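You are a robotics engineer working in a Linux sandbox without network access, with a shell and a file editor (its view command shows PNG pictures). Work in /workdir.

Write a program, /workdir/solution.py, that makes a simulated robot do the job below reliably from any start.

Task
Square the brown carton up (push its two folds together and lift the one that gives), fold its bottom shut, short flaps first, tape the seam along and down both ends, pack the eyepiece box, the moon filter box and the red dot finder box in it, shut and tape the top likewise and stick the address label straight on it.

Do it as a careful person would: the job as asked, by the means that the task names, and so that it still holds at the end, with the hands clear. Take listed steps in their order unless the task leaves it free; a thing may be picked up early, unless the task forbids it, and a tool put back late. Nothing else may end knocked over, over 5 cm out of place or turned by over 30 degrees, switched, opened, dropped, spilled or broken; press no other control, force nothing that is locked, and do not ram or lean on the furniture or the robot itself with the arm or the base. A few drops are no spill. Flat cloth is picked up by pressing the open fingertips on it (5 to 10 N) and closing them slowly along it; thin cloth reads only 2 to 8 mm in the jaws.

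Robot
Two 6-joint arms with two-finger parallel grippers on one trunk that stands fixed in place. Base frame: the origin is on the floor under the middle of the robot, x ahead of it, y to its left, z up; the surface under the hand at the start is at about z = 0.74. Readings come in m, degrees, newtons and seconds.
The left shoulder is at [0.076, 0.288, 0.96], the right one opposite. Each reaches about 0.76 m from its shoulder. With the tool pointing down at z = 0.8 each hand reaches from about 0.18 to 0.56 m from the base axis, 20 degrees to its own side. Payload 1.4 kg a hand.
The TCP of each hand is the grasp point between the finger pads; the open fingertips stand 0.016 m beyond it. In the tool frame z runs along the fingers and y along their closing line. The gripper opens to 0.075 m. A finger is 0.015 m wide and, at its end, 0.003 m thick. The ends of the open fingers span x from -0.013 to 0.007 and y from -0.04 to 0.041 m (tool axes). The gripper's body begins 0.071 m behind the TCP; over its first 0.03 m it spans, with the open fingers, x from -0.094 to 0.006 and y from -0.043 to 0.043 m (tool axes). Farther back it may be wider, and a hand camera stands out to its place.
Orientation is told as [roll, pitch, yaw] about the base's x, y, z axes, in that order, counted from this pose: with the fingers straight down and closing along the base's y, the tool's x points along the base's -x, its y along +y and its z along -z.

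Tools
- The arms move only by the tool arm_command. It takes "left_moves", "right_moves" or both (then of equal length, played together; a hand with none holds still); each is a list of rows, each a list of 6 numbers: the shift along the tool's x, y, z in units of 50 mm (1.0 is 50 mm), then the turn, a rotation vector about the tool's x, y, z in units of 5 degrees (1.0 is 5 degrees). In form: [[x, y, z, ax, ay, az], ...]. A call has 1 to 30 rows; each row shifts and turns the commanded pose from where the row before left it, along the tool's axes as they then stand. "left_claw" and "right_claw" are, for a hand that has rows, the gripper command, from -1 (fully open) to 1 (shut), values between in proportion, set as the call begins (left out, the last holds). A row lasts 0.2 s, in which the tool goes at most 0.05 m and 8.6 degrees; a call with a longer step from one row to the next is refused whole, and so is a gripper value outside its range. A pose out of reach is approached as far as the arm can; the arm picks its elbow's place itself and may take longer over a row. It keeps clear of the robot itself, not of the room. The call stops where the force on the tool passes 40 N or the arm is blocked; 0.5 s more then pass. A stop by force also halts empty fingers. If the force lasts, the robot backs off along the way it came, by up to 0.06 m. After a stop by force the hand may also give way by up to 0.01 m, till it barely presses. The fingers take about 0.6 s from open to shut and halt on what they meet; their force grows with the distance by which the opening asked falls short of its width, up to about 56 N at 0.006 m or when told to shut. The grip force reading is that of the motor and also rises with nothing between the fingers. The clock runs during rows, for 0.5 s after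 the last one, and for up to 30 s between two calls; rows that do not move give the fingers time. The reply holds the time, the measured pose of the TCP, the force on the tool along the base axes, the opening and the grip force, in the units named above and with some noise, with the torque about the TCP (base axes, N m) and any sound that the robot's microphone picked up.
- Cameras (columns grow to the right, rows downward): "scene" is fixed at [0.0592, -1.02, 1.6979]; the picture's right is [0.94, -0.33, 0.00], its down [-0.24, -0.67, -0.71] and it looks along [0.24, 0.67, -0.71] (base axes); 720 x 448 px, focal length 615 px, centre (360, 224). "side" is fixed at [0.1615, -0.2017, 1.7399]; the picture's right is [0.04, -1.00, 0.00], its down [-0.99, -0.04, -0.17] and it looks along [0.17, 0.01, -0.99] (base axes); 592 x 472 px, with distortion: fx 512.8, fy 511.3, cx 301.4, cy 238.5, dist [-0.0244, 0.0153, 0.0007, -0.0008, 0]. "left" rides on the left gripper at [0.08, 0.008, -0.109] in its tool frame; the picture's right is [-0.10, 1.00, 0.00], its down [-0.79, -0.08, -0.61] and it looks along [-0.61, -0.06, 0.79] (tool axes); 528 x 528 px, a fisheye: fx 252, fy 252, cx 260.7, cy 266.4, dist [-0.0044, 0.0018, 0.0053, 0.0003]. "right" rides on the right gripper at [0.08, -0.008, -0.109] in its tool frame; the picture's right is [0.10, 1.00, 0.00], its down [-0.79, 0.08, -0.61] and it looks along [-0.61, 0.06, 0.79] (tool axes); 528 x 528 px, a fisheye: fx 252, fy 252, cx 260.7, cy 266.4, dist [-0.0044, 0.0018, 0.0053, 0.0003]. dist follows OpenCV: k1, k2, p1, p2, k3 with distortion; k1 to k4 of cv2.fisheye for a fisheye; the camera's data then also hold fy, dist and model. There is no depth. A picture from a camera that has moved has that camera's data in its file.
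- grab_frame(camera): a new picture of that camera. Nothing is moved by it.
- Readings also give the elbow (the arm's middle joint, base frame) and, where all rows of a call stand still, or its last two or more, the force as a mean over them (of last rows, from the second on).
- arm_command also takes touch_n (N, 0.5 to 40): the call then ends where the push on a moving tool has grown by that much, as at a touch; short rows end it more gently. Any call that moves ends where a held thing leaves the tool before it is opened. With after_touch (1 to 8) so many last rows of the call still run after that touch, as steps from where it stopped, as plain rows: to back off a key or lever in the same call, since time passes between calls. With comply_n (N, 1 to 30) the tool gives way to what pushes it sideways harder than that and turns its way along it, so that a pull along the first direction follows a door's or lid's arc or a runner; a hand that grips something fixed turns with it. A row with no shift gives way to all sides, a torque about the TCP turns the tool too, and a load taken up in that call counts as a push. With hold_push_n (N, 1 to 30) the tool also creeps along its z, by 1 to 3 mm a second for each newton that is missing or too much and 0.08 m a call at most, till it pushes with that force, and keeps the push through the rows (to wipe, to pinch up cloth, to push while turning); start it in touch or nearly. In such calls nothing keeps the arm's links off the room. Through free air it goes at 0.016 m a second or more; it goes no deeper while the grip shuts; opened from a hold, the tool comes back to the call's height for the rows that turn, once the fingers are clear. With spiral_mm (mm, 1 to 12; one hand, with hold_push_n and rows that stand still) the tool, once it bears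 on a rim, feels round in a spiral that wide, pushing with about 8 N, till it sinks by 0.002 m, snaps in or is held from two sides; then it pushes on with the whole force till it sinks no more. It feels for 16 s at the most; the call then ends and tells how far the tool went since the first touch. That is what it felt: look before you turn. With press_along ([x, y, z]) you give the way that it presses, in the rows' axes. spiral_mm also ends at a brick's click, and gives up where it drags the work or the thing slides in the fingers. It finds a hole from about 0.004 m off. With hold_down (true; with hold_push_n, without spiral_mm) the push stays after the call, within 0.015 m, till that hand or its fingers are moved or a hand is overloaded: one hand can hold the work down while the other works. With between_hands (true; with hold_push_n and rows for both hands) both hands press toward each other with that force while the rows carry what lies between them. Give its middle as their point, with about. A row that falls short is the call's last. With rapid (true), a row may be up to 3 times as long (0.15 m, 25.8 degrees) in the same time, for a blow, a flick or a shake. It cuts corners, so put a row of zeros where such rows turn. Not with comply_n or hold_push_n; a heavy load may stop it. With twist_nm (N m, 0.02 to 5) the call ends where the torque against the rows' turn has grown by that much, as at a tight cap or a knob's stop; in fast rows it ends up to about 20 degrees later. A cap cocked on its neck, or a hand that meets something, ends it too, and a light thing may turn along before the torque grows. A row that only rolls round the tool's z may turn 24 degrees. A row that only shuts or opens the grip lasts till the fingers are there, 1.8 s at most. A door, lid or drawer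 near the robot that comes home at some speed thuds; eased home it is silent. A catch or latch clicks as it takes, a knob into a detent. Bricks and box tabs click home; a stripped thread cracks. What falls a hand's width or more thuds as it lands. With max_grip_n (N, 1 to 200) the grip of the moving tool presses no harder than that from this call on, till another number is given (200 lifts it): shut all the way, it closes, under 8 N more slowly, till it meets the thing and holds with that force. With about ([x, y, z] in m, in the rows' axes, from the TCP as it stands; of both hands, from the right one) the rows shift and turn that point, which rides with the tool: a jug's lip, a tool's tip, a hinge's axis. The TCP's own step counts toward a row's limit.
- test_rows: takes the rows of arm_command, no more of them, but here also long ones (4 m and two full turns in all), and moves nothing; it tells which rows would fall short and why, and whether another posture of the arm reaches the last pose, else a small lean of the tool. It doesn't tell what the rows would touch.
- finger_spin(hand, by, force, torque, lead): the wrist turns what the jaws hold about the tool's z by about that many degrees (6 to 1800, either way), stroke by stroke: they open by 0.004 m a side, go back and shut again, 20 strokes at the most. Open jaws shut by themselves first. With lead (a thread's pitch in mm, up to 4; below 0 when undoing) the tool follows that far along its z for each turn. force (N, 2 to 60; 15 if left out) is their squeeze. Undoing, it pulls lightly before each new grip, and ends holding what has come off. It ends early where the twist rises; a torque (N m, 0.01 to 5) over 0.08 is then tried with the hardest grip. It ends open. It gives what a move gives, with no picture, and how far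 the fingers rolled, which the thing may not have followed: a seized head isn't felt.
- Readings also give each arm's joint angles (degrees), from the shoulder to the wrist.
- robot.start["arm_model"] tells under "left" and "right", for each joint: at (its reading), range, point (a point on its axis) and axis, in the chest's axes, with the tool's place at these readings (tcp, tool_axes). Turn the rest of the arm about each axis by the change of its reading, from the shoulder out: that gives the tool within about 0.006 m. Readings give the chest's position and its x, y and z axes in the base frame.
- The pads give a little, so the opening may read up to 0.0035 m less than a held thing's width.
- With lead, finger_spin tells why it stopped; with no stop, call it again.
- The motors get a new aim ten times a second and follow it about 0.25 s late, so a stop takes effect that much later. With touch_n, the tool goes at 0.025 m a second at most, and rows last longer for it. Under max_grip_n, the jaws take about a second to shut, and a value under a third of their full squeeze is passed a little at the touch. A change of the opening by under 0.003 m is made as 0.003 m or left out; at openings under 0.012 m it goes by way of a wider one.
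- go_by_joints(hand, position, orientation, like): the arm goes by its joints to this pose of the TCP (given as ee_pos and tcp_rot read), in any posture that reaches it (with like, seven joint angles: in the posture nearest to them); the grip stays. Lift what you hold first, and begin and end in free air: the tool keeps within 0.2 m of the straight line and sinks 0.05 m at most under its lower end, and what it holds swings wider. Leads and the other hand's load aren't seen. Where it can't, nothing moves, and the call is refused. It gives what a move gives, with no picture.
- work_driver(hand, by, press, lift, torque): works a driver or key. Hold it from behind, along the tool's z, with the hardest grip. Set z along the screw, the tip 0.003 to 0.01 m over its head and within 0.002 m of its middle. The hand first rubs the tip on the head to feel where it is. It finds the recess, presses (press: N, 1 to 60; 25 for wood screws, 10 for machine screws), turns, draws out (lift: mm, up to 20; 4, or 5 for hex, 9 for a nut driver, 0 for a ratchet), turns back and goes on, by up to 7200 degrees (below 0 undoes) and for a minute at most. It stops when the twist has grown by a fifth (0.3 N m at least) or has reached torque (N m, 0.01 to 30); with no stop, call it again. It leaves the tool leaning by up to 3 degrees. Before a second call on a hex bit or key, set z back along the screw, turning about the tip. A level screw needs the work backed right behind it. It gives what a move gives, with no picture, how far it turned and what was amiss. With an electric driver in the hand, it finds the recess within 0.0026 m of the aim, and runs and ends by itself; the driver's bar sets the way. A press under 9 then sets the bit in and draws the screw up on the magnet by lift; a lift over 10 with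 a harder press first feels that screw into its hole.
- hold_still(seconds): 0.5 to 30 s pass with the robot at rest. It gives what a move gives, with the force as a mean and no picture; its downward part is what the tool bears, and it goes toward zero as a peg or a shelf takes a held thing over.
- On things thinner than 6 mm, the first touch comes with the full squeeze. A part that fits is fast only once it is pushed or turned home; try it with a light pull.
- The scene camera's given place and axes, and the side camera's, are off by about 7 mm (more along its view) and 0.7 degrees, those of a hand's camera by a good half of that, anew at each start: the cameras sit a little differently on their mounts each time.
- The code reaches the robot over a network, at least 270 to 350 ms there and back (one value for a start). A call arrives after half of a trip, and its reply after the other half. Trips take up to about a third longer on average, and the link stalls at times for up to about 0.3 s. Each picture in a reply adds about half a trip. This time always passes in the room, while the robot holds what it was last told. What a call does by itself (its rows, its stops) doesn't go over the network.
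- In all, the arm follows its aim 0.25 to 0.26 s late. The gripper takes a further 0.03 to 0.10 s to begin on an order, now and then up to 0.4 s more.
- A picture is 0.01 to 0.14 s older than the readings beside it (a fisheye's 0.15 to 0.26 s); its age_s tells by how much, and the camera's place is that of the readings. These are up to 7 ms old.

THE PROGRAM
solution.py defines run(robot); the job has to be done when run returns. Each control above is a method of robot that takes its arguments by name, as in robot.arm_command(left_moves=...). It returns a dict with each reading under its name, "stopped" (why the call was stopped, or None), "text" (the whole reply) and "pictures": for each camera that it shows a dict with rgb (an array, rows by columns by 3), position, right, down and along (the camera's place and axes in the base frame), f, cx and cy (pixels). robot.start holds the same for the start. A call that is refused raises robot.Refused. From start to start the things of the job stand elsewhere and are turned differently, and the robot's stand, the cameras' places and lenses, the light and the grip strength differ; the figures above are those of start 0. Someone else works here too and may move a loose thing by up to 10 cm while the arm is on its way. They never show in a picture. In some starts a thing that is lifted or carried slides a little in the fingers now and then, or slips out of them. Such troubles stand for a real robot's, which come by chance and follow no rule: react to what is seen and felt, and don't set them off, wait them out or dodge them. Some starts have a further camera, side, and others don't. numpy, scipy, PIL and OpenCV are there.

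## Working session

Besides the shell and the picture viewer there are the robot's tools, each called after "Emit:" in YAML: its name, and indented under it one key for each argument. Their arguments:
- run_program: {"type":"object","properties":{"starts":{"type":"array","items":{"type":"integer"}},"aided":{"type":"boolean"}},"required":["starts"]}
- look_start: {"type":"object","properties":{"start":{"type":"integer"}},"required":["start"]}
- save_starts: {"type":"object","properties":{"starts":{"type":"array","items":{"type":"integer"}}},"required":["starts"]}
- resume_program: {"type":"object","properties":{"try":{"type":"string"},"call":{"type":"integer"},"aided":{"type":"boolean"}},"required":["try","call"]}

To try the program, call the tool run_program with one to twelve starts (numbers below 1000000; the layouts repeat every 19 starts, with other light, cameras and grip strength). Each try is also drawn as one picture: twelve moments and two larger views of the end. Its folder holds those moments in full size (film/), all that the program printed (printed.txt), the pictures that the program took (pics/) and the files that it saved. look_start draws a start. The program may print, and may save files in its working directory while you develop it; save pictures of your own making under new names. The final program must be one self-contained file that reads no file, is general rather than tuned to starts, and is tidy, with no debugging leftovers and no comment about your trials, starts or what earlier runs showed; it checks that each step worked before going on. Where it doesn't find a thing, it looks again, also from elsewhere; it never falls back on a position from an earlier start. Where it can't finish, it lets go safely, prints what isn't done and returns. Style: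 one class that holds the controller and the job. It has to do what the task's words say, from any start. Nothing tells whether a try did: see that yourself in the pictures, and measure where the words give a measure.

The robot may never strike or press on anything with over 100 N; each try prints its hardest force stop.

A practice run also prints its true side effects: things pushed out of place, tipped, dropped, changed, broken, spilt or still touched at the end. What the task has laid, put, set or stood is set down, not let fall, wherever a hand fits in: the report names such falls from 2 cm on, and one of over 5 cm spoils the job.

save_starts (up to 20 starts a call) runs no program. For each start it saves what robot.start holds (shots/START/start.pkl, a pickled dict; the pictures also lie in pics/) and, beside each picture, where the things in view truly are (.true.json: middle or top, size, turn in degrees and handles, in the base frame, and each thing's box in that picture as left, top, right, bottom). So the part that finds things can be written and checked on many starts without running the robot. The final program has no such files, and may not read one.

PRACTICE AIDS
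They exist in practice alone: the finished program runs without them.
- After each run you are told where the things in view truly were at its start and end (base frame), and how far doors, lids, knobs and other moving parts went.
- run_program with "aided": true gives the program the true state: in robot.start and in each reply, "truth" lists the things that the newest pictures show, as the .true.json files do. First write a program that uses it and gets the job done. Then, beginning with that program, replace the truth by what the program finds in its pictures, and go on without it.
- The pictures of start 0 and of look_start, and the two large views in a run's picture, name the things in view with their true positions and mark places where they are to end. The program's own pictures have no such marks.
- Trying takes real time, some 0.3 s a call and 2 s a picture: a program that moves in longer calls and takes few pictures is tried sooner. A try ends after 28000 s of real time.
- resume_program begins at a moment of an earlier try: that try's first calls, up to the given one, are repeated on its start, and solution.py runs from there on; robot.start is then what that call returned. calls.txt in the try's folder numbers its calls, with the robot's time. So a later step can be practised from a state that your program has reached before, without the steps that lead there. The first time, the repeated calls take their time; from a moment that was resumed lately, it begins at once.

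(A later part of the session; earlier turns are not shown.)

```bash
cd /workdir; cat src/e_strokes.py src/f_control.py
```

```text
# ---------------------------------------------------------------- what the hands do to the carton

CORNER, FLAPS = 6, 7
FAR, LEFT_END, NEAR, RIGHT_END = range(4)
ENDS = LEFT_END, RIGHT_END
GROUND, OVERLAP = TABLE + PLY, 0.032
STANDING, RESTING = TABLE + HINGE[0] + FLAP, TABLE + HINGE[0] + PLY


def lying(carton, corner):
    """The carton on its long wall, with that wall where it is and the next one at this angle."""
    def rise(angle):
        return WIDTH / 2 * (heading(carton.yaw) * cos(angle) + Z * sin(angle))

    return carton.changed([0, 1, 2, CORNER], [*(carton.centre + rise(corner) - rise(carton.state[CORNER])), corner])


def folds(carton):
    """The middles of the fold that stays on the table and of the opposite one, which rises."""
    diagonal = carton.axes @ (LENGTH / 2 * X + WIDTH / 2 * heading(carton.state[CORNER]))
    return carton.centre - diagonal, carton.centre + diagonal


def flaps_at(carton, flaps, angle):
    return carton.changed([FLAPS + flap for flap in flaps], angle)


def leaning(about, angles, axes):
    """Each of the orientations, turned by each of the angles."""
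    return (turn(about, np.array(angles, float))[:, None] @ axes).reshape(-1, 3, 3)


BOTH_WAYS = leaning(Z, (0, 180), TOOL_DOWN)


def dragging(hands, carton, target):
    """Two fingertips press on the flat carton and draw it to the target."""
    reaches = []
    for name, along in ((LEFT, -0.1), (RIGHT, 0.11)):
        start, end = (each.centre + along * heading(each.yaw) + 0.005 * Z for each in (carton, target))
        steps = [Step(start + 0.03 * Z, -Z), Step(start, -Z), Step(start, -Z, -6 * Z),
                 Step(end, -Z, -6 * Z + 2 * unit(end - start)), Step(end, -Z), Step(end + 0.03 * Z, -Z)]
        reaches.append(Reach(hands[name].set(0), steps, ANY, ((1 + ANY[:, 2, 2]) / 0.15) ** 2))
    return reaches


def squaring(hands, carton, force):
    """One fingertip on the table pushes the low fold, the other pushes the opposite fold towards it and lifts it."""
    along, across, start = heading(carton.yaw), heading(carton.yaw + 90), carton.state[CORNER]
    steps = {}
    for name, fold, way in zip(HANDS, folds(carton) - vec(PLY, 0.008)[:, None] * Z, (along, -along)):
        steps[name] = [Step(fold - 0.013 * way + 0.025 * Z, -Z), Step(fold - 0.013 * way, -Z, -2.5 * Z)]
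    steps[LEFT] += [steps[LEFT][1], steps[LEFT][1]._replace(force=3 * along - 2.5 * Z)]
    steps[RIGHT] += [Step(fold + shift * along + 0.001 * Z, -Z) for shift in (0.013, -0.013 - OVERLAP)]
    for corner, push, shift, lean in ((2, 12, 0, 0), (8, 14, 0, 0), (8, force - 4, 0, 0), (11, force, 0, 0), (22, 18, 0, 0),
                                      (32, 13, 0, 0), (45, 10, 0, 0), (60, 6, 0, 0), (72, 4, 0, 0), (83, 3, 0, 2),
                                      (83, 3, 0.001, 4), (86, 3, 0.07, 15), (100, 3, 0.1, 24), (114, 3, 0.1, 26)):
        low, high = folds(lying(carton, max(corner, start))) + shift * along
        push = min(push, 500 / start) * unit(high - low)
        steps[LEFT].append(Step(low + 0.014 * Z, along, push * (X + Y), turn(across, -lean)) if shift else
                           Step(low, along, push - 2 * Z, turn(across, -lean)))
        steps[RIGHT].append(Step(high - 0.008 * Z, -along, 0.4 * Z - push))
    pitches, reaches = np.arange(-16, 17, 4), []
    for name, lean in ((LEFT, -30), (RIGHT, 6)):
        offered = leaning(along, pitches, turn(across, lean) @ turn(Z, carton.yaw + 90) @ BOTH_WAYS)
        reaches.append(Reach(hands[name].set(0), steps[name], offered, np.repeat(pitches / 8, 2) ** 2, berth=0.008))
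    return reaches


def overbending(hands, carton):
    """The fingers' slanted back takes the upper fold far past square; the other hand keeps the carton from sliding."""
    along, across, low, start = heading(carton.yaw), heading(carton.yaw + 90), folds(carton)[0], carton.state[CORNER]
    stop, presser = [], []
    for corner, gap, force, lean, back, lift in (
            (start, 0.025, 0, 20, 0.02, 0.025), (start, 0.003, 0, 20, 0.01, 0), (start, 0, 1.5, 20, 0, 0),
            (max(start + 9, 80), 0, 3, 10, 0, 0), (95, 0, 4, 0, 0, 0), (110, 0, 5, -18, 0, 0), (110, 0, 5, -24, 0.02, 0.012),
            (112, 0, 5, -26, 0.14, 0.12), (125, 0, 6, -26, 0.15, 0.13), (138, 0, 6, -26, 0.15, 0.13),
            (115, 0, 1, -24, 0.15, 0.13), (90, 0.005, 0, -20, 0.15, 0.13), (80, 0.03, 0, -20, 0.15, 0.13)):
        bent, twist = lying(carton, corner), turn(across, lean)
        way = twist @ unit(-0.9 * along - Z)
        stop.append(Step(low - back * along + lift * Z, along, (force / 2 * along - 2 * Z) * (back == 0), work=bent.boxes))
        presser.append(Step(folds(bent)[1] - (PLY + gap) * way, None, force * way, twist))
    pitches = np.arange(-20, 21, 5)
    return [Reach(hands[LEFT].set(0), stop, ANY, berth=0.004),
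            Reach(hands[RIGHT].set(0), presser, leaning(along, pitches, turn(Z, carton.yaw) @ BOTH_WAYS[1:]),
                  (pitches / 12) ** 2, vec(-0.035, 0, -0.004))]


def between(start, end, share):
    return start.changed(slice(6), start.state[:6] + share * (end.state[:6] - start.state[:6]))


def raising(start, end, bend):
    """The poses in which the carton is taken from lying to standing, at first with its upper flap bent out a little."""
    poses = []
    for share in np.linspace(0, 1, 7)[1:]:
        carton = between(start, end, share)
        roll = carton.state[5]
        poses.append(carton.changed(2, TABLE + (end.centre[2] - TABLE) * cos(roll) + (start.centre[2] - TABLE) * sin(roll) + 0.008))
    return [flaps_at(start, [NEAR], -bend), *poses, end]


def laying(start, end):
    """The poses in which the carton, tilted onto one of its open flaps, is drawn along and then rolled over that flap."""
    def on_foot(share, roll, lift=0.0):
        pose = between(start, end, share).changed(5, roll)
        return pose.changed(slice(3), (1 - share) * feet[0] + share * feet[1] - pose.axes @ foot + lift * Z)

    foot = vec(0, -WIDTH / 2 - PLY, STANDING - TABLE)
    feet = [(carton.centre + carton.axes @ foot) * (X + Y) + TABLE * Z for carton in (start, end)]
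    return [on_foot(*pose) for pose in ((0, 180), (0.15, 170), (0.55, 164), (1, 160), (1, 150, -0.002), (1, 138, -0.003),
                                        (1, 126, -0.003), (1, 113), (1, 100), (1, 90))]


def pinching(hand, cartons, flap, aside):
    """A hand takes a long flap by its free edge, holds it while the carton passes through these poses, and leaves."""
    def step(carton, out):
        centre, _, axes = carton.boxes[4 + flap]
        return Step(centre + axes @ vec(aside, 0, out), twist=axes * vec(1, -1, 1), work=carton.boxes)

    steps = [step(cartons[0], 0.065), *(step(carton, 0.018) for carton in cartons), step(cartons[-1], 0.065)]
    return Reach(hand.set(0.045), steps, leaning(Y, range(-77, 78, 7), BOTH_WAYS))


def waiting(hand, work=()):
    """A hand that keeps out of the way on its own side."""
    return Reach(hand, [Step(vec(0.33, 0.4 * SIDE[hand.name], 1.03), work=work)], ANY, 1 + ANY[:, 2, 2], berth=0.03)


def squeezing(hands, cartons, pivot, follow):
    """Two fingertips take the carton by its short walls, between which it is free to swing, and carry it along."""
    reaches = []
    for name in HANDS:
        side, steps, dislike = np.sign(cartons[0].axes[1, 0]) * SIDE[name], [], 0
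        for carton, gap, push in [(cartons[0], 0.025, 0), (cartons[0], 0, 0), *((each, 0, 6.5) for each in cartons), (cartons[-1], 0.025, 0)]:
            centre, _, axes = carton.boxes[LEFT_END if side > 0 else RIGHT_END]
            inward, twist = axes[:, 1], turn(Z, follow * wrapped(carton.yaw - cartons[0].yaw))
            face = centre + axes @ vec(side * pivot[1], -PLY / 2, pivot[2])
            steps.append(Step(face - gap * inward, inward, push * (0.1 * Z - side * carton.axes[:, 0]), twist,
                              [Box(face + 0.1 * inward, vec(0.17, 0.1, 0.17), axes)]))
            slant = np.abs(inward @ twist @ ANY)  # Only a corner of the fingertip lets the carton swing.
            dislike = np.maximum(dislike, (np.maximum(vec(0.25, 0.4, 0.6) - slant, 0) ** 2).sum(1) / 0.08 ** 2)
        reaches.append(Reach(hands[name].set(0), steps, ANY, dislike))
    return reaches


class Fold(Reach):
    """A fingertip that folds an upper flap from where it stands to a goal. Open jaws push with a pad, which does not slip."""

    def __init__(self, hand, carton, flap, goal, radius, aside=0.0):
        self.carton, self.flap, self.goal, self.radius, self.aside = carton, flap, goal, radius, aside
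        self.start, self.out = carton.state[FLAPS + flap], -carton.boxes[flap].axes[:, 1]
        steps = [self.step(self.start, 0.014, 0.028), self.step(self.start, 0.012)]
        steps += [self.step(angle) for angle in np.linspace(self.start + 15, goal, 5)]
        dislike = 0
        if hand.width:
            askew, lean = np.abs(np.cross(self.out, Z) @ ANY)[:, 1], -(self.out @ ANY)[:, 2]
            dislike = (askew / 0.25) ** 2 + ((lean - 0.35) / 0.12) ** 2
        super().__init__(hand, steps, ANY, dislike, berth=0.008)

    def step(self, angle, gap=0.0, beyond=0.0):
        boxes = flaps_at(self.carton, [self.flap], angle).boxes
        centre, _, axes = boxes[4 + self.flap]
        point = centre + axes @ vec(self.aside, PLY / 2 + gap, self.radius + beyond - FLAP / 2)
        force = np.interp(angle, (0, 15, 45, 80), (0.5, 6.5, 6, 3.5)) if self.start < 20 else 2.5
        force = -force * (gap == 0) * (axes[:, 1] + np.interp(angle, (15, 50), (0.25, 0)) * Z)
        return Step(point, -axes[:, 1], force, turn(axes[:, 0], np.interp(angle, (100, 150), (0, -16))), boxes)

    def working_point(self, step, axes):
        outward = axes[..., 1] * np.sign(axes[..., 1] @ self.out)[..., None]
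        return fingertip(axes, step.way) + outward * (self.hand.width / 2 + 0.002 * (self.hand.width > 0))

    def angle(self, point):
        """The flap's angle when the fingertip is at the point."""
        centre, _, axes = flaps_at(self.carton, [self.flap], 0).boxes[4 + self.flap]
        _, out, up = (point - centre) @ axes + vec(0, PLY / 2, FLAP / 2)
        return np.degrees(np.arctan2(-out, up) + PLY / self.radius)


class Brace(Reach):
    """A fingertip across the carton from a fold, which takes that fold's push."""

    def __init__(self, hand, fold):
        opposite, self.fold = (fold.flap + 2) % 4, fold
        centre, _, axes = fold.carton.boxes[opposite]
        self.point = centre + axes @ vec(fold.aside, -PLY / 2, 0.07 if fold.carton.state[FLAPS + opposite] < 10 else 0.038)
        super().__init__(hand, [self.step(0, 0.016, 0.028), self.step(0, 0.012), self.step(20)], ANY, berth=0.008)

    def step(self, angle, gap=0.0, beyond=0.0):
        way, pushing = self.fold.out, self.fold.step(angle, gap)
        return Step(self.point - gap * way + beyond * Z, way, -way * dot(pushing.force, way), work=pushing.work)


def folding(hands, carton, pusher, flap):
    """One hand folds a flap and the other braces the carton, so that their pushes cancel but for a twist towards square."""
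    aside = np.clip(0.0008 * (90 - carton.state[CORNER]), -0.007, 0.007) * (flap in ENDS)
    fold = Fold(hands[pusher].set(0.03), carton, flap, 98 if flap in ENDS else 90, 0.06, aside)
    return [fold, Brace(hands[OTHER[pusher]].set(0), fold)]


def overfolding(hands, carton):
    """The two hands take both short flaps so far in that they spring back to level."""
    return [Fold(hands[name].set(0), carton, flap, 152, 0.053) for name, flap in zip(HANDS, ENDS)]


# ---------------------------------------------------------------- what the hands do with the tape gun and the goods

GUN_WEIGHT, HANDLE, GUN_OPENING, ROLLER_RADIUS = 4.5, 0.022, 0.056, 0.012
HOVER, PINCH = 0.012, 0.016 - LABEL[1] / 2
TAPING_GRIP = vec(-0.05, -0.018, -0.005), turn(Y, -10) @ BOTH_WAYS[1]
TURNING_GRIP = vec(-0.085, -0.018, -0.005), BOTH_WAYS[0]
FLOOR = TABLE + 0.009
STOWAGE = {"red dot finder box": (-0.027, 0.011, FLOOR), "eyepiece box": (0.024, 0.023, FLOOR),
           "moon filter box": (0, 0.026, FLOOR + 0.044)}
STOWING_GRIPS = (0, 0.024), (8, 0.022), (13, 0.017), (17, 0.013)
END, TOP = LENGTH / 2 + PLY + ROLLER_RADIUS, HINGE[0] + PLY + ROLLER_RADIUS


def in_tool(thing, tcp, axes):
    return thing.posed((thing.centre - tcp) @ axes, axes.T @ thing.axes)


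def taking(hand, things, grip):
    """Down to the grip (a place and an orientation in the thing's frame) on the thing in each of these poses."""
    steps = [Step(thing.centre + thing.axes @ grip[0] + up * Z, twist=thing.axes, work=thing.boxes) for thing in things for up in (0.06, 0)]
    return Reach(hand, steps, grip[1][None], berth=0.008)


def placing(hand, things):
    """The held thing through these poses."""
    return Reach(hand, [Step(thing.centre, twist=thing.axes) for thing in things], hand.held.axes.T[None], at=hand.held.centre, berth=0.008)


def raised(thing, height):
    return thing.changed(2, thing.centre[2] + height)


def roller_step(carton, along, up, tilt, push=0.0, press=0.0):
    """The gun's roller along the seam from the middle and above the top; the gun leans forward by the tilt."""
    seam, level = heading(carton.yaw), turn(Z, carton.yaw)
    return Step(carton.centre + along * seam + (TOP + up) * Z, None, push * seam - press * Z,
                level @ turn(Y, tilt) @ np.column_stack([-Z, -X, Y]))


def taping(hands, carton):
    """The gun's way up the first end and on, with the other hand on both flaps; then the rest, with it beside the seam."""
    def rolling(*steps):
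        return Reach(gun, [roller_step(carton, *step) for step in steps], held.axes.T[None], at=held.centre + held.axes @ ROLLER)

    def holding(along, across, force, way=-Z):
        point = carton.centre + level @ vec(along, across, HINGE[0] + PLY)
        return [Step(point + 0.075 * Z, way), Step(point + 0.007 * Z, way, -0.5 * force * Z), Step(point, way, -force * Z, work=shut)]

    level, shut = turn(Z, carton.yaw), flaps_at(carton, range(4), 90).boxes
    held = hands[RIGHT].held or in_tool(Thing(gun_parts, ZERO), *TAPING_GRIP)
    gun = hands[RIGHT].set(HANDLE, held, GUN_WEIGHT)
    gun.tool = np.vstack([gun.tool, [*(held.centre + held.axes @ BUTT), 0.036]])  # The robot keeps wide of its other arm.
    ready = holding(0.065, -0.1, 0)[0]
    return ([rolling((-END - 0.025, -0.07, -10), (-END, -0.07, -10, 7), (-END, -0.036, -10, 7, -2), (-END, -0.014, -10, 7, -2),
                     (0.005 - END, -0.002, -10, 5, 1), (0.015 - END, 0, -10, 2, 5), (-0.05, 0, -4, 1, 7)),
             Reach(hands[LEFT].set(0.072), holding(0.055, 0, 15, None), leaning(level[:, 1], range(-60, 61, 6), level @ BOTH_WAYS),
                   at=vec(-0.003, 0, TIP + 0.003))],
            [rolling((-0.05, 0, -4, 1, 7), (0, 0, 15, 1, 7), (0.04, 0, 30, 1, 7), (0.075, 0, 42, 1, 7), (END - 0.015, 0, 42, 0, 4.5),
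                     (END + 0.004, -0.012, 42), (END, -0.02, 42, -5), (END, -0.075, 42, -5, 2), (END, -0.07, 32, -4),
< truncated lines 267-344 >
...etattr(self.robot, control)(**arguments)
        except self.robot.Refused as refusal:
            raise Unfinished(f"the robot refused {control}: {refusal}") from refusal
        self.reading, self.sounds = {**self.reading, **reply}, self.sounds + reply.get("heard", "")
        return reply

    def read_joints(self, name):
        axes = Rotation.from_euler("xyz", self.reading[f"{name}_tcp_rot"], degrees=True).as_matrix() @ TOOL_DOWN
        return inverse(name, vec(*self.reading[f"{name}_ee_pos"]), axes)

    def joints(self, name):
        return self.read_joints(name) + self.calibration.offsets(name)

    def arm(self, name):
        return forward(name, self.joints(name))

    def spheres(self, name):
        return self.hands[name].spheres(self.joints(name))

    def boxes(self, *but):
        return [MOUNT] + [box for name, thing in self.things.items() if name not in but for box in thing.boxes]

    def move(self, paths, speed=FAST, rest=0, **options):
        """Leads the tools straight from one set of joint angles to the next. Returns whether nothing stopped them."""
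        poses, aims = {}, {}
        for name, path in paths.items():
            aims[name] = [self.aim[name]]
            for order in self.hands[name].order(np.array(path)):
                change = order - aims[name][-1] + self.play[name]
                self.play[name] = np.clip(self.play[name] + 2 * change, -JOINT_FRICTION, JOINT_FRICTION)
                aims[name].append(order + self.play[name])
            if not np.isfinite(aims[name]).all():
                raise Unfinished(f"a place is out of the {name} hand's reach")
            poses[name] = forward(name, np.array(aims[name]))
        spin = min(42, 15 + 150 * speed)
        times = np.max([np.maximum(norm(np.diff(arm.tcp, axis=0)) / speed, apart(arm.axes[1:], arm.axes[:-1]) / spin)
                        for arm in poses.values()], 0)
        times = np.r_[0, np.cumsum(times + 1e-6)]
        ticks = np.r_[np.linspace(0, times[-1], int(times[-1] / 0.2) + 2), [times[-1]] * rest]
        rows = {}
        for name, arm in poses.items():
            tcp, axes = interp1d(times, arm.tcp, axis=0)(ticks), Slerp(times, Rotation.from_matrix(arm.axes))(ticks)
            rows[name] = np.hstack([axes[:-1].inv().apply(np.diff(tcp, axis=0)) / 0.05,
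                                    (axes[:-1].inv() * axes[1:]).as_rotvec(degrees=True) / 5])
            self.aim[name] = aims[name][-1]
        for first in range(0, len(ticks) - 1, 30):
            moves = {f"{name}_moves": rows[name][first:first + 30].tolist() for name in paths}
            claws = {f"{name}_claw": 1 if self.hands[name].held else 1 - 2 * self.hands[name].width / OPEN for name in paths}
            reply = self.call("arm_command", **moves, **claws, **options)
            if reply["stopped"] or "out of reach" in reply["text"]:
                self.aim.update({name: self.read_joints(name) for name in (HANDS if reply["stopped"] else paths)})
                self.astray = set() if reply["stopped"] else self.astray | set(paths)
                return False
        return True

    def routes(self, goals):
        """Moves that bring the hands to their goals through free air: together if they can, else one by one."""
        boxes = self.boxes()
        for berth, order in itertools.product((0.025, 0.008), itertools.permutations(goals)):
            now, paths = {name: self.joints(name) for name in HANDS}, {}
            for name in order:
                other = OTHER[name]
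                path = route(self.hands[name], now[name], goals[name], boxes, self.hands[other].spheres(now[other]), berth)
                if path is None:
                    break
                paths[name], now[name] = resampled(path, 30), goals[name]
            else:
                if len(paths) == 2:
                    gaps = between_spheres(*(self.hands[name].spheres(path) for name, path in paths.items())).min(1)
                    if gaps.min() > min(0.03, gaps[0] - 0.003, gaps[-1] - 0.003):
                        return [paths]
                return [{name: path} for name, path in paths.items()]
        raise Unfinished("no free way was found for the hands")

    def travel(self, goals, rest=0):
        for _ in range(3):
            if all(self.move({name: path[1:] for name, path in paths.items()}, rest=rest) for paths in self.routes(goals)):
                for name in self.astray & set(goals):  # After a row that fell short the commanded pose is known only roughly.
                    self.astray.remove(name)
                    aim = forward(name, self.aim[name])
                    angles = Rotation.from_matrix(aim.axes @ TOOL_DOWN).as_euler("xyz", degrees=True)
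                    self.call("go_by_joints", hand=name, position=aim.tcp.tolist(), orientation=angles.tolist())
                return
        raise Unfinished("the hands were stopped on their way")

    def plan(self, *reaches, but=(), beside=False):
        """Plans the reaches among all things but the named ones and, if asked, beside the other hand as it stands."""
        parked = [self.spheres(OTHER[reaches[0].hand.name])] if beside else []
        for reach in reaches:
            reach.prefer(self.joints(reach.hand.name))
        return plan(reaches, self.boxes(*but), parked)

    def begin(self, *reaches, rest=0):
        """Brings the hands of planned reaches to their first steps."""
        if any(reach.axes is None for reach in reaches):
            raise Unfinished("the hands cannot get at the work")
        self.hands.update({reach.hand.name: reach.hand for reach in reaches})
        self.travel({reach.hand.name: reach.joints(reach.steps[0])[0] for reach in reaches}, rest)

    def where(self, reach, step):
        """Where the point is that the hand is to bring to the step."""
        arm = self.arm(reach.hand.name)
        return arm.tcp + reach.working_point(step, arm.axes)

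    def follow(self, steps, speed=GENTLE, gain=0.0, rest=0, **options):
        """Takes each reach through its steps; with a gain, makes up for that share of the miss from then on."""
        done = self.move({reach.hand.name: [reach.joints(step)[1] for step in path] for reach, path in steps.items()},
                         speed, rest, **options)
        for reach, path in steps.items():
            reach.bias = np.clip(reach.bias + gain * (path[-1].point - self.where(reach, path[-1])), -0.03, 0.03)
        return done

    def settle(self, steps, speed=GENTLE, within=0.0025):
        """Brings each reach exactly to its step in free air."""
        for _ in range(3):
            self.follow({reach: [step] for reach, step in steps.items()}, speed, gain=0.8)
            if all(norm(step.point - self.where(reach, step)) < within for reach, step in steps.items()):
                return

    def feel(self, steps, speed=0.035):
        """Presses on each step's place and, along the force, takes where the hand comes to rest for that place."""
        self.follow({reach: [step] for reach, step in steps.items()}, speed)
        for reach, step in steps.items():
            way = unit(step.force)
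            reach.bias = reach.bias + way * dot(self.where(reach, step) - step.point - reach.bias, way)

    def withdraw(self, shifts, speed=0.12):
        """Shifts hands from where they are, with no push left in them."""
        goals = {name: inverse(name, self.arm(name).tcp + shift, self.arm(name).axes) for name, shift in shifts.items()}
        for _ in range(2):
            if self.move({name: [goal] for name, goal in goals.items() if np.isfinite(goal).all()}, speed):
                return

    def carry_on(self, reaches, first, last=None, speed=GENTLE, **options):
        return self.follow({reach: reach.steps[first:last] for reach in reaches}, speed, **options)

    # ------------------------------------------------------------ looking

    def view(self, camera):
        picture = self.call("grab_frame", camera=camera)["pictures"][camera]
        view = View(camera, picture, self.read_joints(camera) if camera in HANDS else None)
        view.readings = {name: (self.hands[name], self.read_joints(name)) for name in HANDS}
        return view

    def sight(self, views):
        sight = Sight(views, self.calibration)
        for view in sight.views:
            spheres = [hand.spheres(joints + self.calibration.offsets(name)) for name, (hand, joints) in view.readings.items()]
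            view.mask(*(np.concatenate(column) for column in zip(*spheres)))
        return sight

    def look(self, target, sides=SIDES, away=0.21):
        """Pictures of the target from the fixed camera and from the hands, as nearly as can be from the given sides."""
        at, reaches = vec(0.04, 0, away), []
        for name, side in sides.items():
            toward = ANY @ unit(vec(0.08, 0, -0.109) - at)
            reaches.append(Reach(self.hands[name], [Step(target)], ANY, 12 * (1 - toward @ unit(side)), at, 0.03))
            reaches[-1].prefer(self.joints(name))
        line = Rotation.align_vectors([self.scene_eye - target], [X])[0].as_matrix()
        parked = [self.spheres(name) for name in HANDS if name not in sides]
        for clear in ([Box(target + 0.3 * line[:, 0], vec(0.3, 0.04, 0.04), line)], []):
            if plan(reaches, self.boxes() + clear, parked) < FEASIBLE:
                self.begin(*reaches, rest=1)
                break
        return self.glance(sides)

    def glance(self, names=HANDS):
        return self.sight([self.view(camera) for camera in (*names, "scene")])

    def find_things(self, sight):
        """Each thing as the pictures show it, with the share of its outline that was found."""
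        found = {name: self.find_box(sight, name) for name in GOODS}
        red = sight.spot("red", 0.03, (0.15, -0.7, 0.79), (0.7, -0.25, 0.79))
        for name, guess, spans in (
                ("board", Thing(solid, found["moon filter box"][0].centre * (X + Y) + (TABLE + BOARD[2] / 2) * Z,
                                found["eyepiece box"][0].yaw, shape=BOARD), (0.016, 0.016, 10)),
                ("gun", Thing(gun_parts, (red[0] + 0.03, red[1], TABLE + 0.029), colour="red"), (0.11, 0.06, 30)),
                ("feeder", Thing(feeder_parts, (0.55, 0.18, TABLE + 0.075), -90, colour="white"), (0.15, 0.18, 45)),
                ("sign", Thing(sign_parts, (0.65, -0.15, TABLE), colour="white"), (0.15, 0.2, 0)),
                ("carton", Thing(carton_parts, (0.42, -0.2, GROUND + 0.0026), -80, 0, 90, [2] + [0] * 8), (0.15, 0.15, 30))):
            found[name] = sight.locate([guess], spans, others=[box for thing, _ in found.values() for box in thing.boxes])
        return found

    @staticmethod
    def find_box(sight, name):
        size, colour = GOODS[name]
        z = TABLE + BOARD[2] + size[2] / 2
        place = sight.spot(colour, 0.02, (0.15, -0.15, z), (0.65, 0.5, z))
        return sight.locate([Thing(solid, place, shape=size, colour=colour)], (0.016, 0.016, 90), count=2)

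    def survey(self):
        """Looks at the table from several places, finds all things and calibrates the arms by what they saw."""
        for shift in (ZERO, vec(-0.04, 0.03, 0.04)):
            views = []
            for position, (yaw, pitch, roll) in SURVEY:
                self.travel({name: inverse(name, (position + shift) * vec(1, side, 1) + 0.07 * (side - 1) * Y,
                                           turn(Z, side * yaw) @ turn(Y, pitch) @ turn(X, side * roll) @ TOOL_DOWN)
                             for name, side in SIDE.items()}, rest=1)
                views += [self.view(name) for name in HANDS]
            for name in HANDS:
                self.calibration.learn_mounting([view for view in views if view.name == name])
            sight = self.sight(views + [self.view("scene")])
            sight.tie()
            found = self.find_things(sight)
            things, scores = sight.fit([thing for thing, _ in found.values()], [ON_TABLE] * len(found),
                                       reaches=(8, 6, 4, 3, 2, 2), keep=True)
            self.scores = dict(zip(found, scores))
            if min(scores) > 0.4:
                sight.teach(self.calibration)
                self.things.update(zip(found, things))
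                self.things["table"] = Thing(table_parts, (self.things["sign"].centre[0] - 0.385, 0, TABLE))
                self.gun_home = self.things["gun"]
                return
        raise Unfinished("not all things were found on the table")

    def find_carton(self, sight, guesses, spans, scans):
        others, lies, opened = self.boxes("carton", "table"), guesses[0].state[5] > 0, len(guesses) > 1 or guesses[0].state[CORNER] > 15
        spread = np.r_[ON_TABLE + (0, 0, 0.005 * (lies and opened), 0), 0, 0, 5 * opened, [0 if lies else 3] * 8]
        carton, score = sight.locate(guesses, spans, spread, others, 5 if len(guesses) > 1 else 2)
        if scans:
            for index, values in scans:
                carton = sight.scan(carton, index, values, others)
            (carton,), (score,) = sight.fit([carton], [spread], others)
        if lies:
            corner = np.clip(carton.state[CORNER], 2, 135)
            carton = carton.changed([2, CORNER], (GROUND + WIDTH / 2 * sin(corner), corner))
        return carton, score

    def track(self, *guesses, scans=()):
        """Finds the carton near one of the guesses; scans holds (index, values) for its unsure angles."""
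        self.carton = guesses[0]
        for spans, sides in (((0.035, 0.035, 10), SIDES), ((0.16, 0.16, 35), OTHER_SIDES)):
            carton, score = self.find_carton(self.look(guesses[0].centre + 0.03 * Z, sides), guesses, spans, scans)
            self.scores = [score]
            if score > 0.48:
                self.carton = carton
                return
        raise Unfinished("the carton was lost from sight")

    def find(self, name, hand):
        """Finds a loose thing anew: near where it was, or else anywhere around."""
        thing, others = self.things[name], self.boxes(name, "table")
        for sides, spans in (({hand: SIDES[hand]}, (0.02, 0.02, 10)), (OTHER_SIDES, (0.12, 0.12, 90))):
            found, score = self.look(thing.centre, sides, 0.17).locate([thing], spans, others=others)
            self.scores = [score]
            if score > 0.45:
                self.things[name] = found
                return
        raise Unfinished(f"the {name} was lost from sight")

    def stayed(self, name, hand):
        """Whether a thing is still where it was, as the hand above it sees."""
        thing = self.things[name]
        found, score = self.glance([hand]).locate([thing], (0.007, 0.007, 0), others=self.boxes(name, "table"), count=1)
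        self.scores = [score]
        return score > 0.45 and norm(found.centre - thing.centre) < 0.007

    @property
    def carton(self):
        return self.things["carton"]

    @carton.setter
    def carton(self, carton):
        self.things["carton"] = carton
```

```bash
cd /workdir; cat src/g_job.py
```

```text
    # ------------------------------------------------------------ choosing places

    def room(self, thing, *but):
        """The gap between the thing and the nearest other one, the table apart."""
        return distance(Outline(thing, 0.02).of(thing)[:, 0], self.boxes("table", *but)).min()

    def inside_edge(self, thing, along, across):
        """How far the given extent of the thing, along and across its yaw, stays from the table's front edge."""
        return thing.centre[0] - abs(along * cos(thing.yaw)) - abs(across * sin(thing.yaw)) - self.things["table"].centre[0]

    @staticmethod
    def rated(options, rate, most):
        """Of (cost, option) pairs, the one that costs least once what rate gives for its option is added."""
        best = (np.inf, None)
        for count, (cost, option) in enumerate(sorted(options, key=lambda pair: pair[0])):
            if cost > best[0] - 0.5 or count >= most * (1 if best[1] else 4):
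                break
            best = min(best, (cost + rate(option), option), key=lambda pair: pair[0])
        return best

    def cheapest(self, options, rate, most=25):
        best = self.rated(options, rate, most)[1]
        if best is None:
            raise Unfinished("there is no place where the hands can get at the work")
        return best

    def best_way(self, ways, but=("carton",), beside=False):
        """The cheapest of several lists of reaches, planned."""
        return self.cheapest([(0, way) for way in ways], lambda way: self.plan(*way, but=but, beside=beside))

    def place_to_square(self):
        """Where the flat carton's folds are best to get at: where it lies, unless another place is much better."""
        carton, boxes, options = self.carton, self.boxes("carton"), [(-5, self.carton)]
        for x, y, yaw in itertools.product(np.arange(0.28, 0.53, 0.025), np.arange(-0.3, -0.08, 0.015), (-100, -90, -80)):
            there = carton.changed([0, 1, 3], (x, y, yaw))
            if self.inside_edge(there, 0.18, 0.05) > 0.02:
                options.append(((norm(there.centre - carton.centre) + abs(yaw - carton.yaw) * 0.002) / 0.05, there))

        def rate(there):
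            lack = max(0.02 - self.room(there, "carton"), 0)
            return plan(squaring(self.hands, there, 26), boxes) + (lack / 0.008) ** 2 if lack < 0.018 else np.inf

        return self.cheapest(options, rate, 150)

    def station(self, height):
        """A place for the upright carton amid those where its seam can be taped."""
        options, boxes = [], self.boxes("carton")
        for x, y, yaw in itertools.product(np.arange(0.32, 0.57, 0.02), np.arange(-0.2, -0.01, 0.01), range(120, 142, 3)):
            carton = Thing(carton_parts, (x, y, height), yaw, shape=[90] + [0] * 8)
            aside = y + 0.115 - 0.008 * (yaw - 130) + 0.25 * (x - 0.4) - 0.7 * (STANDING - height)
            if abs(aside) < 0.07 and self.inside_edge(carton, 0.11, 0.08) > 0.01:
                lack = max(0.07 - self.room(carton, "carton"), 0)
                options.append(((lack / 0.02) ** 2 + (aside / 0.028) ** 2 + ((x - 0.42) / 0.06) ** 2 + ((yaw - 129) / 10) ** 2, carton))
        return self.cheapest(options, lambda carton: sum(plan(way, boxes) for way in taping(self.hands, carton)), 12)

    # ------------------------------------------------------------ squaring the carton and standing it up

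    def drag(self, target):
        reaches = dragging(self.hands, self.carton, target)
        self.begin(*self.best_way([reaches]))
        self.carry_on(reaches, 1, 3)
        self.carry_on(reaches, 3, speed=STEADY)
        self.track(target)

    def push_folds(self, force):
        """Pushes the carton's two folds together and lifts the one that gives."""
        def span():
            return norm(self.where(lifter, lifter.steps[4]) - self.where(stop, stop.steps[4]))

        stop, lifter = reaches = self.best_way([squaring(self.hands, self.carton, force)])
        carton, along = self.carton, heading(self.carton.yaw)
        self.begin(*reaches)
        self.feel({reach: reach.steps[1] for reach in reaches})
        opened = self.carry_on(reaches, 2, 4) and span() > norm(np.subtract(*folds(carton))) - 0.8 * OVERLAP
        if opened:
            for reach in reaches:
                reach.bias += along * dot(self.where(reach, reach.steps[4]) - reach.steps[4].point, along)
            self.carry_on(reaches, 4, 8, 0.06, rest=3)
            before = span()
            opened = self.carry_on(reaches, 8, 11, 0.07) and (0.012 if carton.state[CORNER] < 30 else -0.02) < before - span() < 0.05
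        if opened:
            self.carry_on(reaches, 11, None, 0.08, rest=3)
            self.withdraw({LEFT: 0.005 * Z, RIGHT: 0.15 * along})
            carton = carton.changed(slice(2), (carton.centre + self.where(stop, stop.steps[4]) - folds(carton)[0])[:2])
        else:
            self.follow({reach: [reach.steps[4]._replace(force=ZERO)] for reach in reaches}, 0.07)
        self.withdraw({LEFT: 0.02 * Z - 0.02 * along, RIGHT: 0.02 * Z + 0.02 * along})
        self.track(*(lying(carton, corner) for corner in np.arange(2, 68, 5)[::-1 if opened else 1]))

    def overbend(self):
        """Takes the walls so far past square that they spring back to about square."""
        reaches = self.best_way([overbending(self.hands, self.carton)])
        self.begin(*reaches)
        self.carry_on(reaches, 1, 3)
        self.carry_on(reaches, 3, 7, 0.06)
        self.carry_on(reaches, 7, 10, 0.12, rest=10)
        self.carry_on(reaches, 10, speed=STEADY)
        self.track(*(lying(self.carton, corner) for corner in range(88, 30, -5)))

    def square(self):
        for attempt in range(9):
            corner = self.carton.state[CORNER]
            if corner > 76:
                return
            if corner > 52:
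                self.overbend()
                continue
            for _ in range(3 if corner < 15 else 0):
                target = self.place_to_square()
                if target is self.carton:
                    break
                self.drag(target)
            self.push_folds(25)
        raise Unfinished("the carton could not be squared")

    def swing(self, cartons, pivot):
        """Carries the carton, between two fingertips, through these poses and lets go."""
        def span():
            return norm(np.subtract(*(self.where(reach, reach.steps[1]) for reach in reaches)))

        reaches = self.best_way([squeezing(self.hands, cartons, pivot, follow) for follow in (1, 0.7, 0.4)])
        self.begin(*reaches)
        self.settle({reach: reach.steps[0] for reach in reaches})
        self.carry_on(reaches, 1, 3)
        self.feel({reach: reach.steps[2] for reach in reaches})
        held = span()
        for index in range(3, len(cartons) + 2):
            if not self.carry_on(reaches, index, index + 1, 0.07) or span() < held - 0.025:
                break
        self.follow({reach: [reach.steps[index]._replace(force=ZERO)] for reach in reaches})
        self.withdraw({reach.hand.name: -0.03 * reach.steps[index].way for reach in reaches})

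    def shift_carton(self, target):
        self.swing([between(self.carton, target, share) for share in np.linspace(0, 1, 4)], ZERO)
        self.track(self.carton.changed(slice(6), target.state[:6]))

    def raisings(self, start, end):
        """Ways to take the lying carton by its upper long flap and to stand it up, each after what it costs."""
        swept = [box for carton in raising(start, end, 0) for box in carton.boxes]
        return [((bend / 6) ** 2, [pinching(self.hands[name], raising(start, end, bend), NEAR, aside), waiting(self.hands[OTHER[name]], swept)])
                for bend, aside, name in itertools.product((0, 5, 9, 14), (0, -0.05, 0.05), HANDS)]

    def stand_up(self, station=None):
        """Stands the lying carton at the station with the end up that faces the robot."""
        station = station or self.station(STANDING)
        end = self.carton.changed(slice(6), station.state[:6]).changed(3, station.yaw - 180)
        holder, idle = self.cheapest(self.raisings(self.carton, end), lambda way: self.plan(*way, but=["carton"]))
        self.begin(holder, idle)
        self.settle({holder: holder.steps[0]})
        self.settle({holder: holder.steps[1]})
        self.grip(holder.hand.set(0), 35)
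        self.carry_on([holder], 2, -2, STEADY)
        self.settle({holder: holder.steps[-2]})
        self.grip(holder.hand)
        self.carry_on([holder], -1, speed=STEADY)
        self.track(end.changed(3, station.yaw), scans=() if end.state[FLAPS + 4] else [(CORNER, range(70, 111, 3))])

    def lay_down(self, station):
        """Lays the carton, which stands on its top flaps, on a long wall with those flaps towards the robot."""
        start = Thing(carton_parts, self.carton.centre, self.carton.yaw - 180, 0, 180, [90] + [0] * 4 + [90] * 4)
        boxes, options = self.boxes("carton"), []
        pivot, upright = vec(0, 0.035, -0.02), start.changed(slice(6), station.state[:6] - 180 * np.eye(6)[3])
        for x, y, yaw in itertools.product(np.arange(0.46, 0.59, 0.015), np.arange(-0.24, -0.03, 0.02), (-90, -80, -70, -60)):
            end = start.changed(slice(6), (x, y, GROUND + WIDTH / 2, yaw, 0, 90))
            if self.inside_edge(end, 0.105, 0.126) > 0.01:
                options.append((((x - 0.48) / 0.03) ** 2 + ((y - start.centre[1]) / 0.07) ** 2 + ((yaw + 75) / 20) ** 2, end))

        def rate(end):
            poses = laying(start, end)
            lack = max(0.03 - min(self.room(pose, "carton") for pose in poses[1::2]), 0)
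            cost = (lack / 0.008) ** 2 + (plan(squeezing(self.hands, poses, pivot, 0.7), boxes) if lack < 0.022 else np.inf)
            return cost + min(plan(way, boxes) + bend for bend, way in self.raisings(end, upright)[::6]) if cost < FEASIBLE else np.inf

        end = self.cheapest(options, rate, 30)
        self.swing(laying(start, end), pivot)
        self.track(end)

    def turn_over(self):
        place = self.packing_place()
        self.lay_down(place)
        self.stand_up(place)

    # ------------------------------------------------------------ flaps

    def bend(self, ways, seconds):
        """Takes the fingertips round with their flaps, never far ahead, and after some seconds back again."""
        reaches = self.best_way(ways)
        folds = [reach for reach in reaches if isinstance(reach, Fold)]
        self.begin(*reaches)
        self.settle({reach: reach.steps[1] for reach in reaches})
        angles, goal = [min(fold.start for fold in folds)], folds[0].goal
        lead = angles[0] - 8
        while angles[-1] < goal - 4 and (len(angles) < 6 or angles[-1] > angles[-5] + 5):
            lead = min(lead + 16, angles[-1] + 20, goal)
            if not self.follow({reach: [reach.step(lead)] for reach in reaches}, 0.06, gain=0.6):
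                break
            angles.append(min(fold.angle(self.where(fold, fold.step(lead))) for fold in folds))
        self.call("hold_still", seconds=seconds)
        for reach in reaches:
            reach.bias = ZERO
        back = np.linspace(angles[-1], 0.45 * angles[-1], 5)
        self.follow({reach: [*(reach.step(angle, 0.003) for angle in back), reach.step(back[-1], 0.02, 0.02)] for reach in reaches}, STEADY)
        rest, flaps = (0.52 + 0.025 * seconds) * angles[-1], [fold.flap for fold in folds]
        self.track(flaps_at(self.carton, flaps, rest), scans=[(FLAPS + flap, rest + np.arange(-20, 21, 4)) for flap in flaps])

    def grip(self, hand, force=200):
        """Opens or shuts a hand where it stands and returns the opening that it reaches."""
        self.hands[hand.name] = hand
        claw = 1 if hand.held else 1 - 2 * hand.width / OPEN
        self.call("arm_command", **{f"{hand.name}_moves": [[0] * 6] * 4, f"{hand.name}_claw": claw}, max_grip_n=force)
        return self.reading[f"{hand.name}_grip_width"]

    def fold(self, flap, seconds):
        self.bend([folding(self.hands, self.carton, name, flap) for name in HANDS], seconds)

    def fold_short_flaps(self):
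        for flap in ENDS:
            self.fold(flap, 0.5)
        self.bend([overfolding(self.hands, self.carton)], 4)

    def fold_long_flaps(self):
        for flap in (FAR, NEAR):
            self.fold(flap, 2)

    # ------------------------------------------------------------ taking things and putting them down

    def take(self, name, hand, ways, width, weight=0.0, force=200):
        """Finds a thing, takes it in the best of the ways that there are for it, and lifts it. Returns where it was."""
        for _ in range(5):
            self.find(name, hand)
            reach, = self.best_way([[way] for way in ways(self.things[name])], [name], beside=True)
            above, around = reach.steps[:2]
            self.begin(reach)
            self.settle({reach: above})
            if not self.stayed(name, hand):
                continue
            self.follow({reach: [around._replace(point=around.point + 0.012 * Z)]}, STEADY)
            self.settle({reach: around})
            arm = self.arm(hand)
            if abs(self.grip(reach.hand.set(width, in_tool(self.things[name], arm.tcp, arm.axes), weight), force) - width) < 0.007:
                self.follow({reach: [above]}, 0.06)
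                if self.holds(hand):
                    return self.things.pop(name)
            self.grip(reach.hand)
            self.follow({reach: [above]}, STEADY)
        raise Unfinished(f"the {name} could not be picked up")

    def holds(self, hand):
        return self.reading[f"{hand}_grip_width"] > self.hands[hand].width - 0.008

    def set_down(self, name, reach, opening):
        """Lowers the held thing from the last step of the reach, which is just above its place, and lets go."""
        holding, last = reach.hand, reach.steps[-1]
        self.hands[holding.name] = holding.set(holding.width, holding.held)
        self.follow({reach: [last._replace(point=last.point - HOVER * Z)]})
        self.grip(holding.set(opening))
        self.things[name] = holding.held.posed(last.point - HOVER * Z, last.twist).changed([4, 5], 0)
        self.follow({reach: reach.steps[::-1]}, 0.12)

    def put(self, name, hand, target, opening):
        reach = placing(self.hands[hand], [raised(target, 0.06), raised(target, HOVER)])
        self.begin(reach)
        self.settle({reach: reach.steps[0]})
        self.carry_on([reach], 1, speed=STEADY)
        self.set_down(name, reach, opening)

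    # ------------------------------------------------------------ packing

    def stowing_cost(self, name, carton, side, grip):
        box, boxes = Thing(solid, ZERO, shape=GOODS[name][0]), self.boxes(name, "carton") + carton.boxes
        holding = self.hands[LEFT].set(box.state[6] + 0.006, in_tool(box, *box_grip(box, *grip)))
        return self.rated(stowing(holding, carton, side, *STOWAGE[name]), lambda reach: plan([reach], boxes), 8)[0]

    def box_ways(self, boxes, costs):
        """Ways to take a box, given in one or more poses, with each of the grips, whose further costs are given."""
        for (grip, cost), flip in itertools.product(costs.items(), (0, 180)):
            reach = taking(self.hands[LEFT].set(boxes[0].state[6] + 0.012), [box.changed(3, box.yaw + flip) for box in boxes],
                           box_grip(boxes[0], *grip))
            reach.dislike += cost
            yield reach

    def taking_cost(self, name, boxes, costs, carton):
        return min(plan([way], self.boxes(name, "carton") + carton.boxes) for way in self.box_ways(boxes, costs))

    def packing_place(self):
        """A place for the open carton where the left hand can reach its floor and, if possible, the goods beside it."""
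        station, options = flaps_at(self.station(RESTING), range(4, 8), 90), []
        for x, y, yaw in itertools.product(np.arange(0.3, 0.53, 0.02), np.arange(-0.21, 0.02, 0.02), range(105, 156, 10)):
            carton = station.changed([0, 1, 3], (x, y, yaw))
            beyond = max(np.hypot(x - 0.06, y - 0.3) - 0.49, 0)
            if beyond < 0.1 and self.inside_edge(carton, 0.11, 0.08) > -0.01 and (room := self.room(carton, "carton")) > 0.025:
                options.append(((beyond / 0.035) ** 2 + (max(0.08 - room, 0) / 0.02) ** 2 + (norm(carton.centre - station.centre) / 0.1) ** 2, carton))

        def rate(carton):
            costs = {grip: self.stowing_cost("red dot finder box", carton, far_side(carton), grip) for grip in STOWING_GRIPS}
            return 2 * min(costs.values()) + sum(min(self.taking_cost(name, [self.things[name]], dict.fromkeys(costs, 0), carton), 6)
                                                 for name in GOODS)

        return self.cheapest(options, rate)

    def restage(self, name, costs):
        """Moves a box to a free place on the table from which it can be taken for stowing."""
        box, options = self.things[name], []
        for x, y, yaw in itertools.product(np.arange(0.26, 0.5, 0.03), np.arange(0.1, 0.42, 0.03), range(-90, 91, 30)):
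            there = box.changed(slice(4), (x, y, TABLE + box.state[8] / 2, box.yaw + yaw))
            if self.inside_edge(there, 0.02, 0.05) > 0.02 and self.room(there, name) > 0.03:
                options.append(((norm(there.centre - box.centre) / 0.15) ** 2 + (yaw / 90) ** 2, there))
        leans = {(lean, box.state[7] / 2): (lean / 30) ** 2 for lean in range(-45, 31, 15)}
        there = self.cheapest(options, lambda there: self.taking_cost(name, [there], costs, self.carton)
                              + self.taking_cost(name, [box, there], leans, self.carton))
        self.take(name, LEFT, lambda box: self.box_ways([box, there], leans), box.state[6], force=35)
        self.put(name, LEFT, there, box.state[6] + 0.012)

    def stow(self, name, side):
        width = GOODS[name][0][0]
        costs = {grip: self.stowing_cost(name, self.carton, side, grip) for grip in STOWING_GRIPS}
        if self.taking_cost(name, [self.things[name]], costs, self.carton) > min(costs.values()) + 7:
            self.restage(name, costs)
        self.take(name, LEFT, lambda box: self.box_ways([box], costs), width, force=35)
        reach = self.cheapest(stowing(self.hands[LEFT], self.carton, side, *STOWAGE[name]), lambda reach: self.plan(reach, beside=True))
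        self.begin(reach)
        self.settle({reach: reach.steps[0]})
        self.settle({reach: reach.steps[1]}, STEADY)
        self.carry_on([reach], 2, speed=0.06)
        self.set_down(name, reach, width + 0.006)

    def pack(self):
        self.begin(*self.best_way([[waiting(self.hands[RIGHT])]], ()))
        side = far_side(self.carton)
        for name in STOWAGE:
            self.stow(name, side)
        self.track(self.carton)

    # ------------------------------------------------------------ taping

    def gun_rest(self):
        """A place near the gun's own where it lies turned so that it can be taken for taping."""
        home, options = self.gun_home, []
        for x, y, yaw in itertools.product(np.arange(-0.09, 0.03, 0.02), np.arange(-0.02, 0.09, 0.02), range(35, 76, 10)):
            gun = home.changed([0, 1, 3], (*(home.centre[:2] + (x, y)), yaw))
            if self.inside_edge(gun, 0, 0) > 0.06:
                options.append(((max(0.12 - self.room(gun, "gun"), 0) / 0.03) ** 2 + (np.hypot(x, y - 0.02) / 0.05) ** 2, gun))
        boxes = self.boxes("gun")
        return self.cheapest(options, lambda gun: sum(plan(self.gun_ways([gun], grip), boxes) for grip in (TURNING_GRIP, TAPING_GRIP)), 60)

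    def gun_ways(self, guns, grip):
        return [taking(self.hands[RIGHT].set(GUN_OPENING), guns, grip)]

    def move_gun(self, target):
        self.take("gun", RIGHT, lambda gun: self.gun_ways([gun, target], TURNING_GRIP), HANDLE, GUN_WEIGHT)
        self.put("gun", RIGHT, target, GUN_OPENING)

    def take_gun(self):
        if plan(self.gun_ways([self.things["gun"]], TAPING_GRIP), self.boxes("gun")) > 8:
            self.move_gun(self.gun_rest())
        return self.take("gun", RIGHT, lambda gun: self.gun_ways([gun], TAPING_GRIP), HANDLE, GUN_WEIGHT)

    def lay_tape(self):
        (gun, astride), (onward, beside) = stages = taping(self.hands, self.carton)
        for reaches in stages:
            self.plan(*reaches, but=["carton"])
        self.begin(gun, astride)
        self.settle({reach: reach.steps[0] for reach in (gun, astride)})
        self.carry_on([astride], 1, 2, 0.06)
        self.hands[LEFT] = astride.hand.set(0.054)
        self.carry_on([astride], 2)
        self.carton, self.sounds = flaps_at(self.carton, range(4), 90), ""
        self.carry_on([gun], 1, 2, rest=3)
        self.carry_on([gun], 2, speed=0.05)
        self.follow({astride: astride.steps[::-1]}, 0.12)
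        self.begin(beside)
        onward.bias = gun.bias
        self.carry_on([onward], 1, 4, 0.07)
        self.settle({beside: beside.steps[3]}, STEADY, 0.005)
        self.carry_on([beside], 4, speed=STEADY)
        self.carry_on([onward], 4, 6, 0.035)
        for _ in range(3):
            if self.where(onward, onward.steps[5])[2] < onward.steps[5].point[2] + 0.006:
                break
            onward.bias = onward.bias + 0.007 * heading(self.carton.yaw)
            self.follow({onward: [onward.steps[4], onward.steps[5]]}, 0.035)
        self.carry_on([onward], 6, 8)
        self.carry_on([onward], 8, 10)
        self.carry_on([onward], 10, speed=STEADY)
        self.follow({beside: beside.steps[:1:-1]}, 0.12)

    def tape(self):
        if sum(plan(way, self.boxes("carton")) for way in taping(self.hands, self.carton)) > 7:
            self.shift_carton(self.station(self.carton.centre[2]))
        rest = self.take_gun()
        self.lay_tape()
        self.put("gun", RIGHT, rest, GUN_OPENING)
        self.track(self.carton)

    # ------------------------------------------------------------ labelling

    def label(self):
        self.find("feeder", LEFT)
        feeder, carton = self.things["feeder"], self.carton
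        holder, = self.best_way([[labelling(self.hands[LEFT], feeder, carton, aside)] for aside in (0.02,)], ["feeder", "carton"])
        self.begin(holder, *self.best_way([[waiting(self.hands[RIGHT])]], ()))
        self.settle({holder: holder.steps[0]})
        self.settle({holder: holder.steps[1]})
        self.glance([LEFT])
        self.grip(holder.hand.set(0, Thing(solid, (0, 0, 0.07), shape=(0.076, 0.03, 0.1))))
        self.glance([LEFT])
        self.carry_on([holder], 2, 4)
        self.glance([LEFT])
        self.travel({LEFT: holder.joints(holder.steps[4])[0]})
        self.settle({holder: holder.steps[4]})
        self.glance()
        self.carry_on([holder], 5, 8)
        self.glance()
        presser = smoothing(self.hands[RIGHT], carton, [((-0.045, -0.02), (0, -0.02)), ((0, -0.02), (0.052, -0.02))]
                            + [((0, -0.02 + b), (a, -0.02 + b)) for b in (-0.027, 0.027) for a in (-0.052, 0.052)], 6)
        self.plan(presser, but=["carton"])
        self.begin(presser)
        self.carry_on([presser], 1, 3)
        self.glance()
        self.grip(holder.hand)
        self.glance()
        self.carry_on([holder], 8, 9)
        self.glance()
        self.carry_on([holder], 9, speed=STEADY)
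        self.begin(*self.best_way([[waiting(self.hands[LEFT])]], ()))
        self.carry_on([presser], 6, speed=0.06)
        self.track(carton)
```

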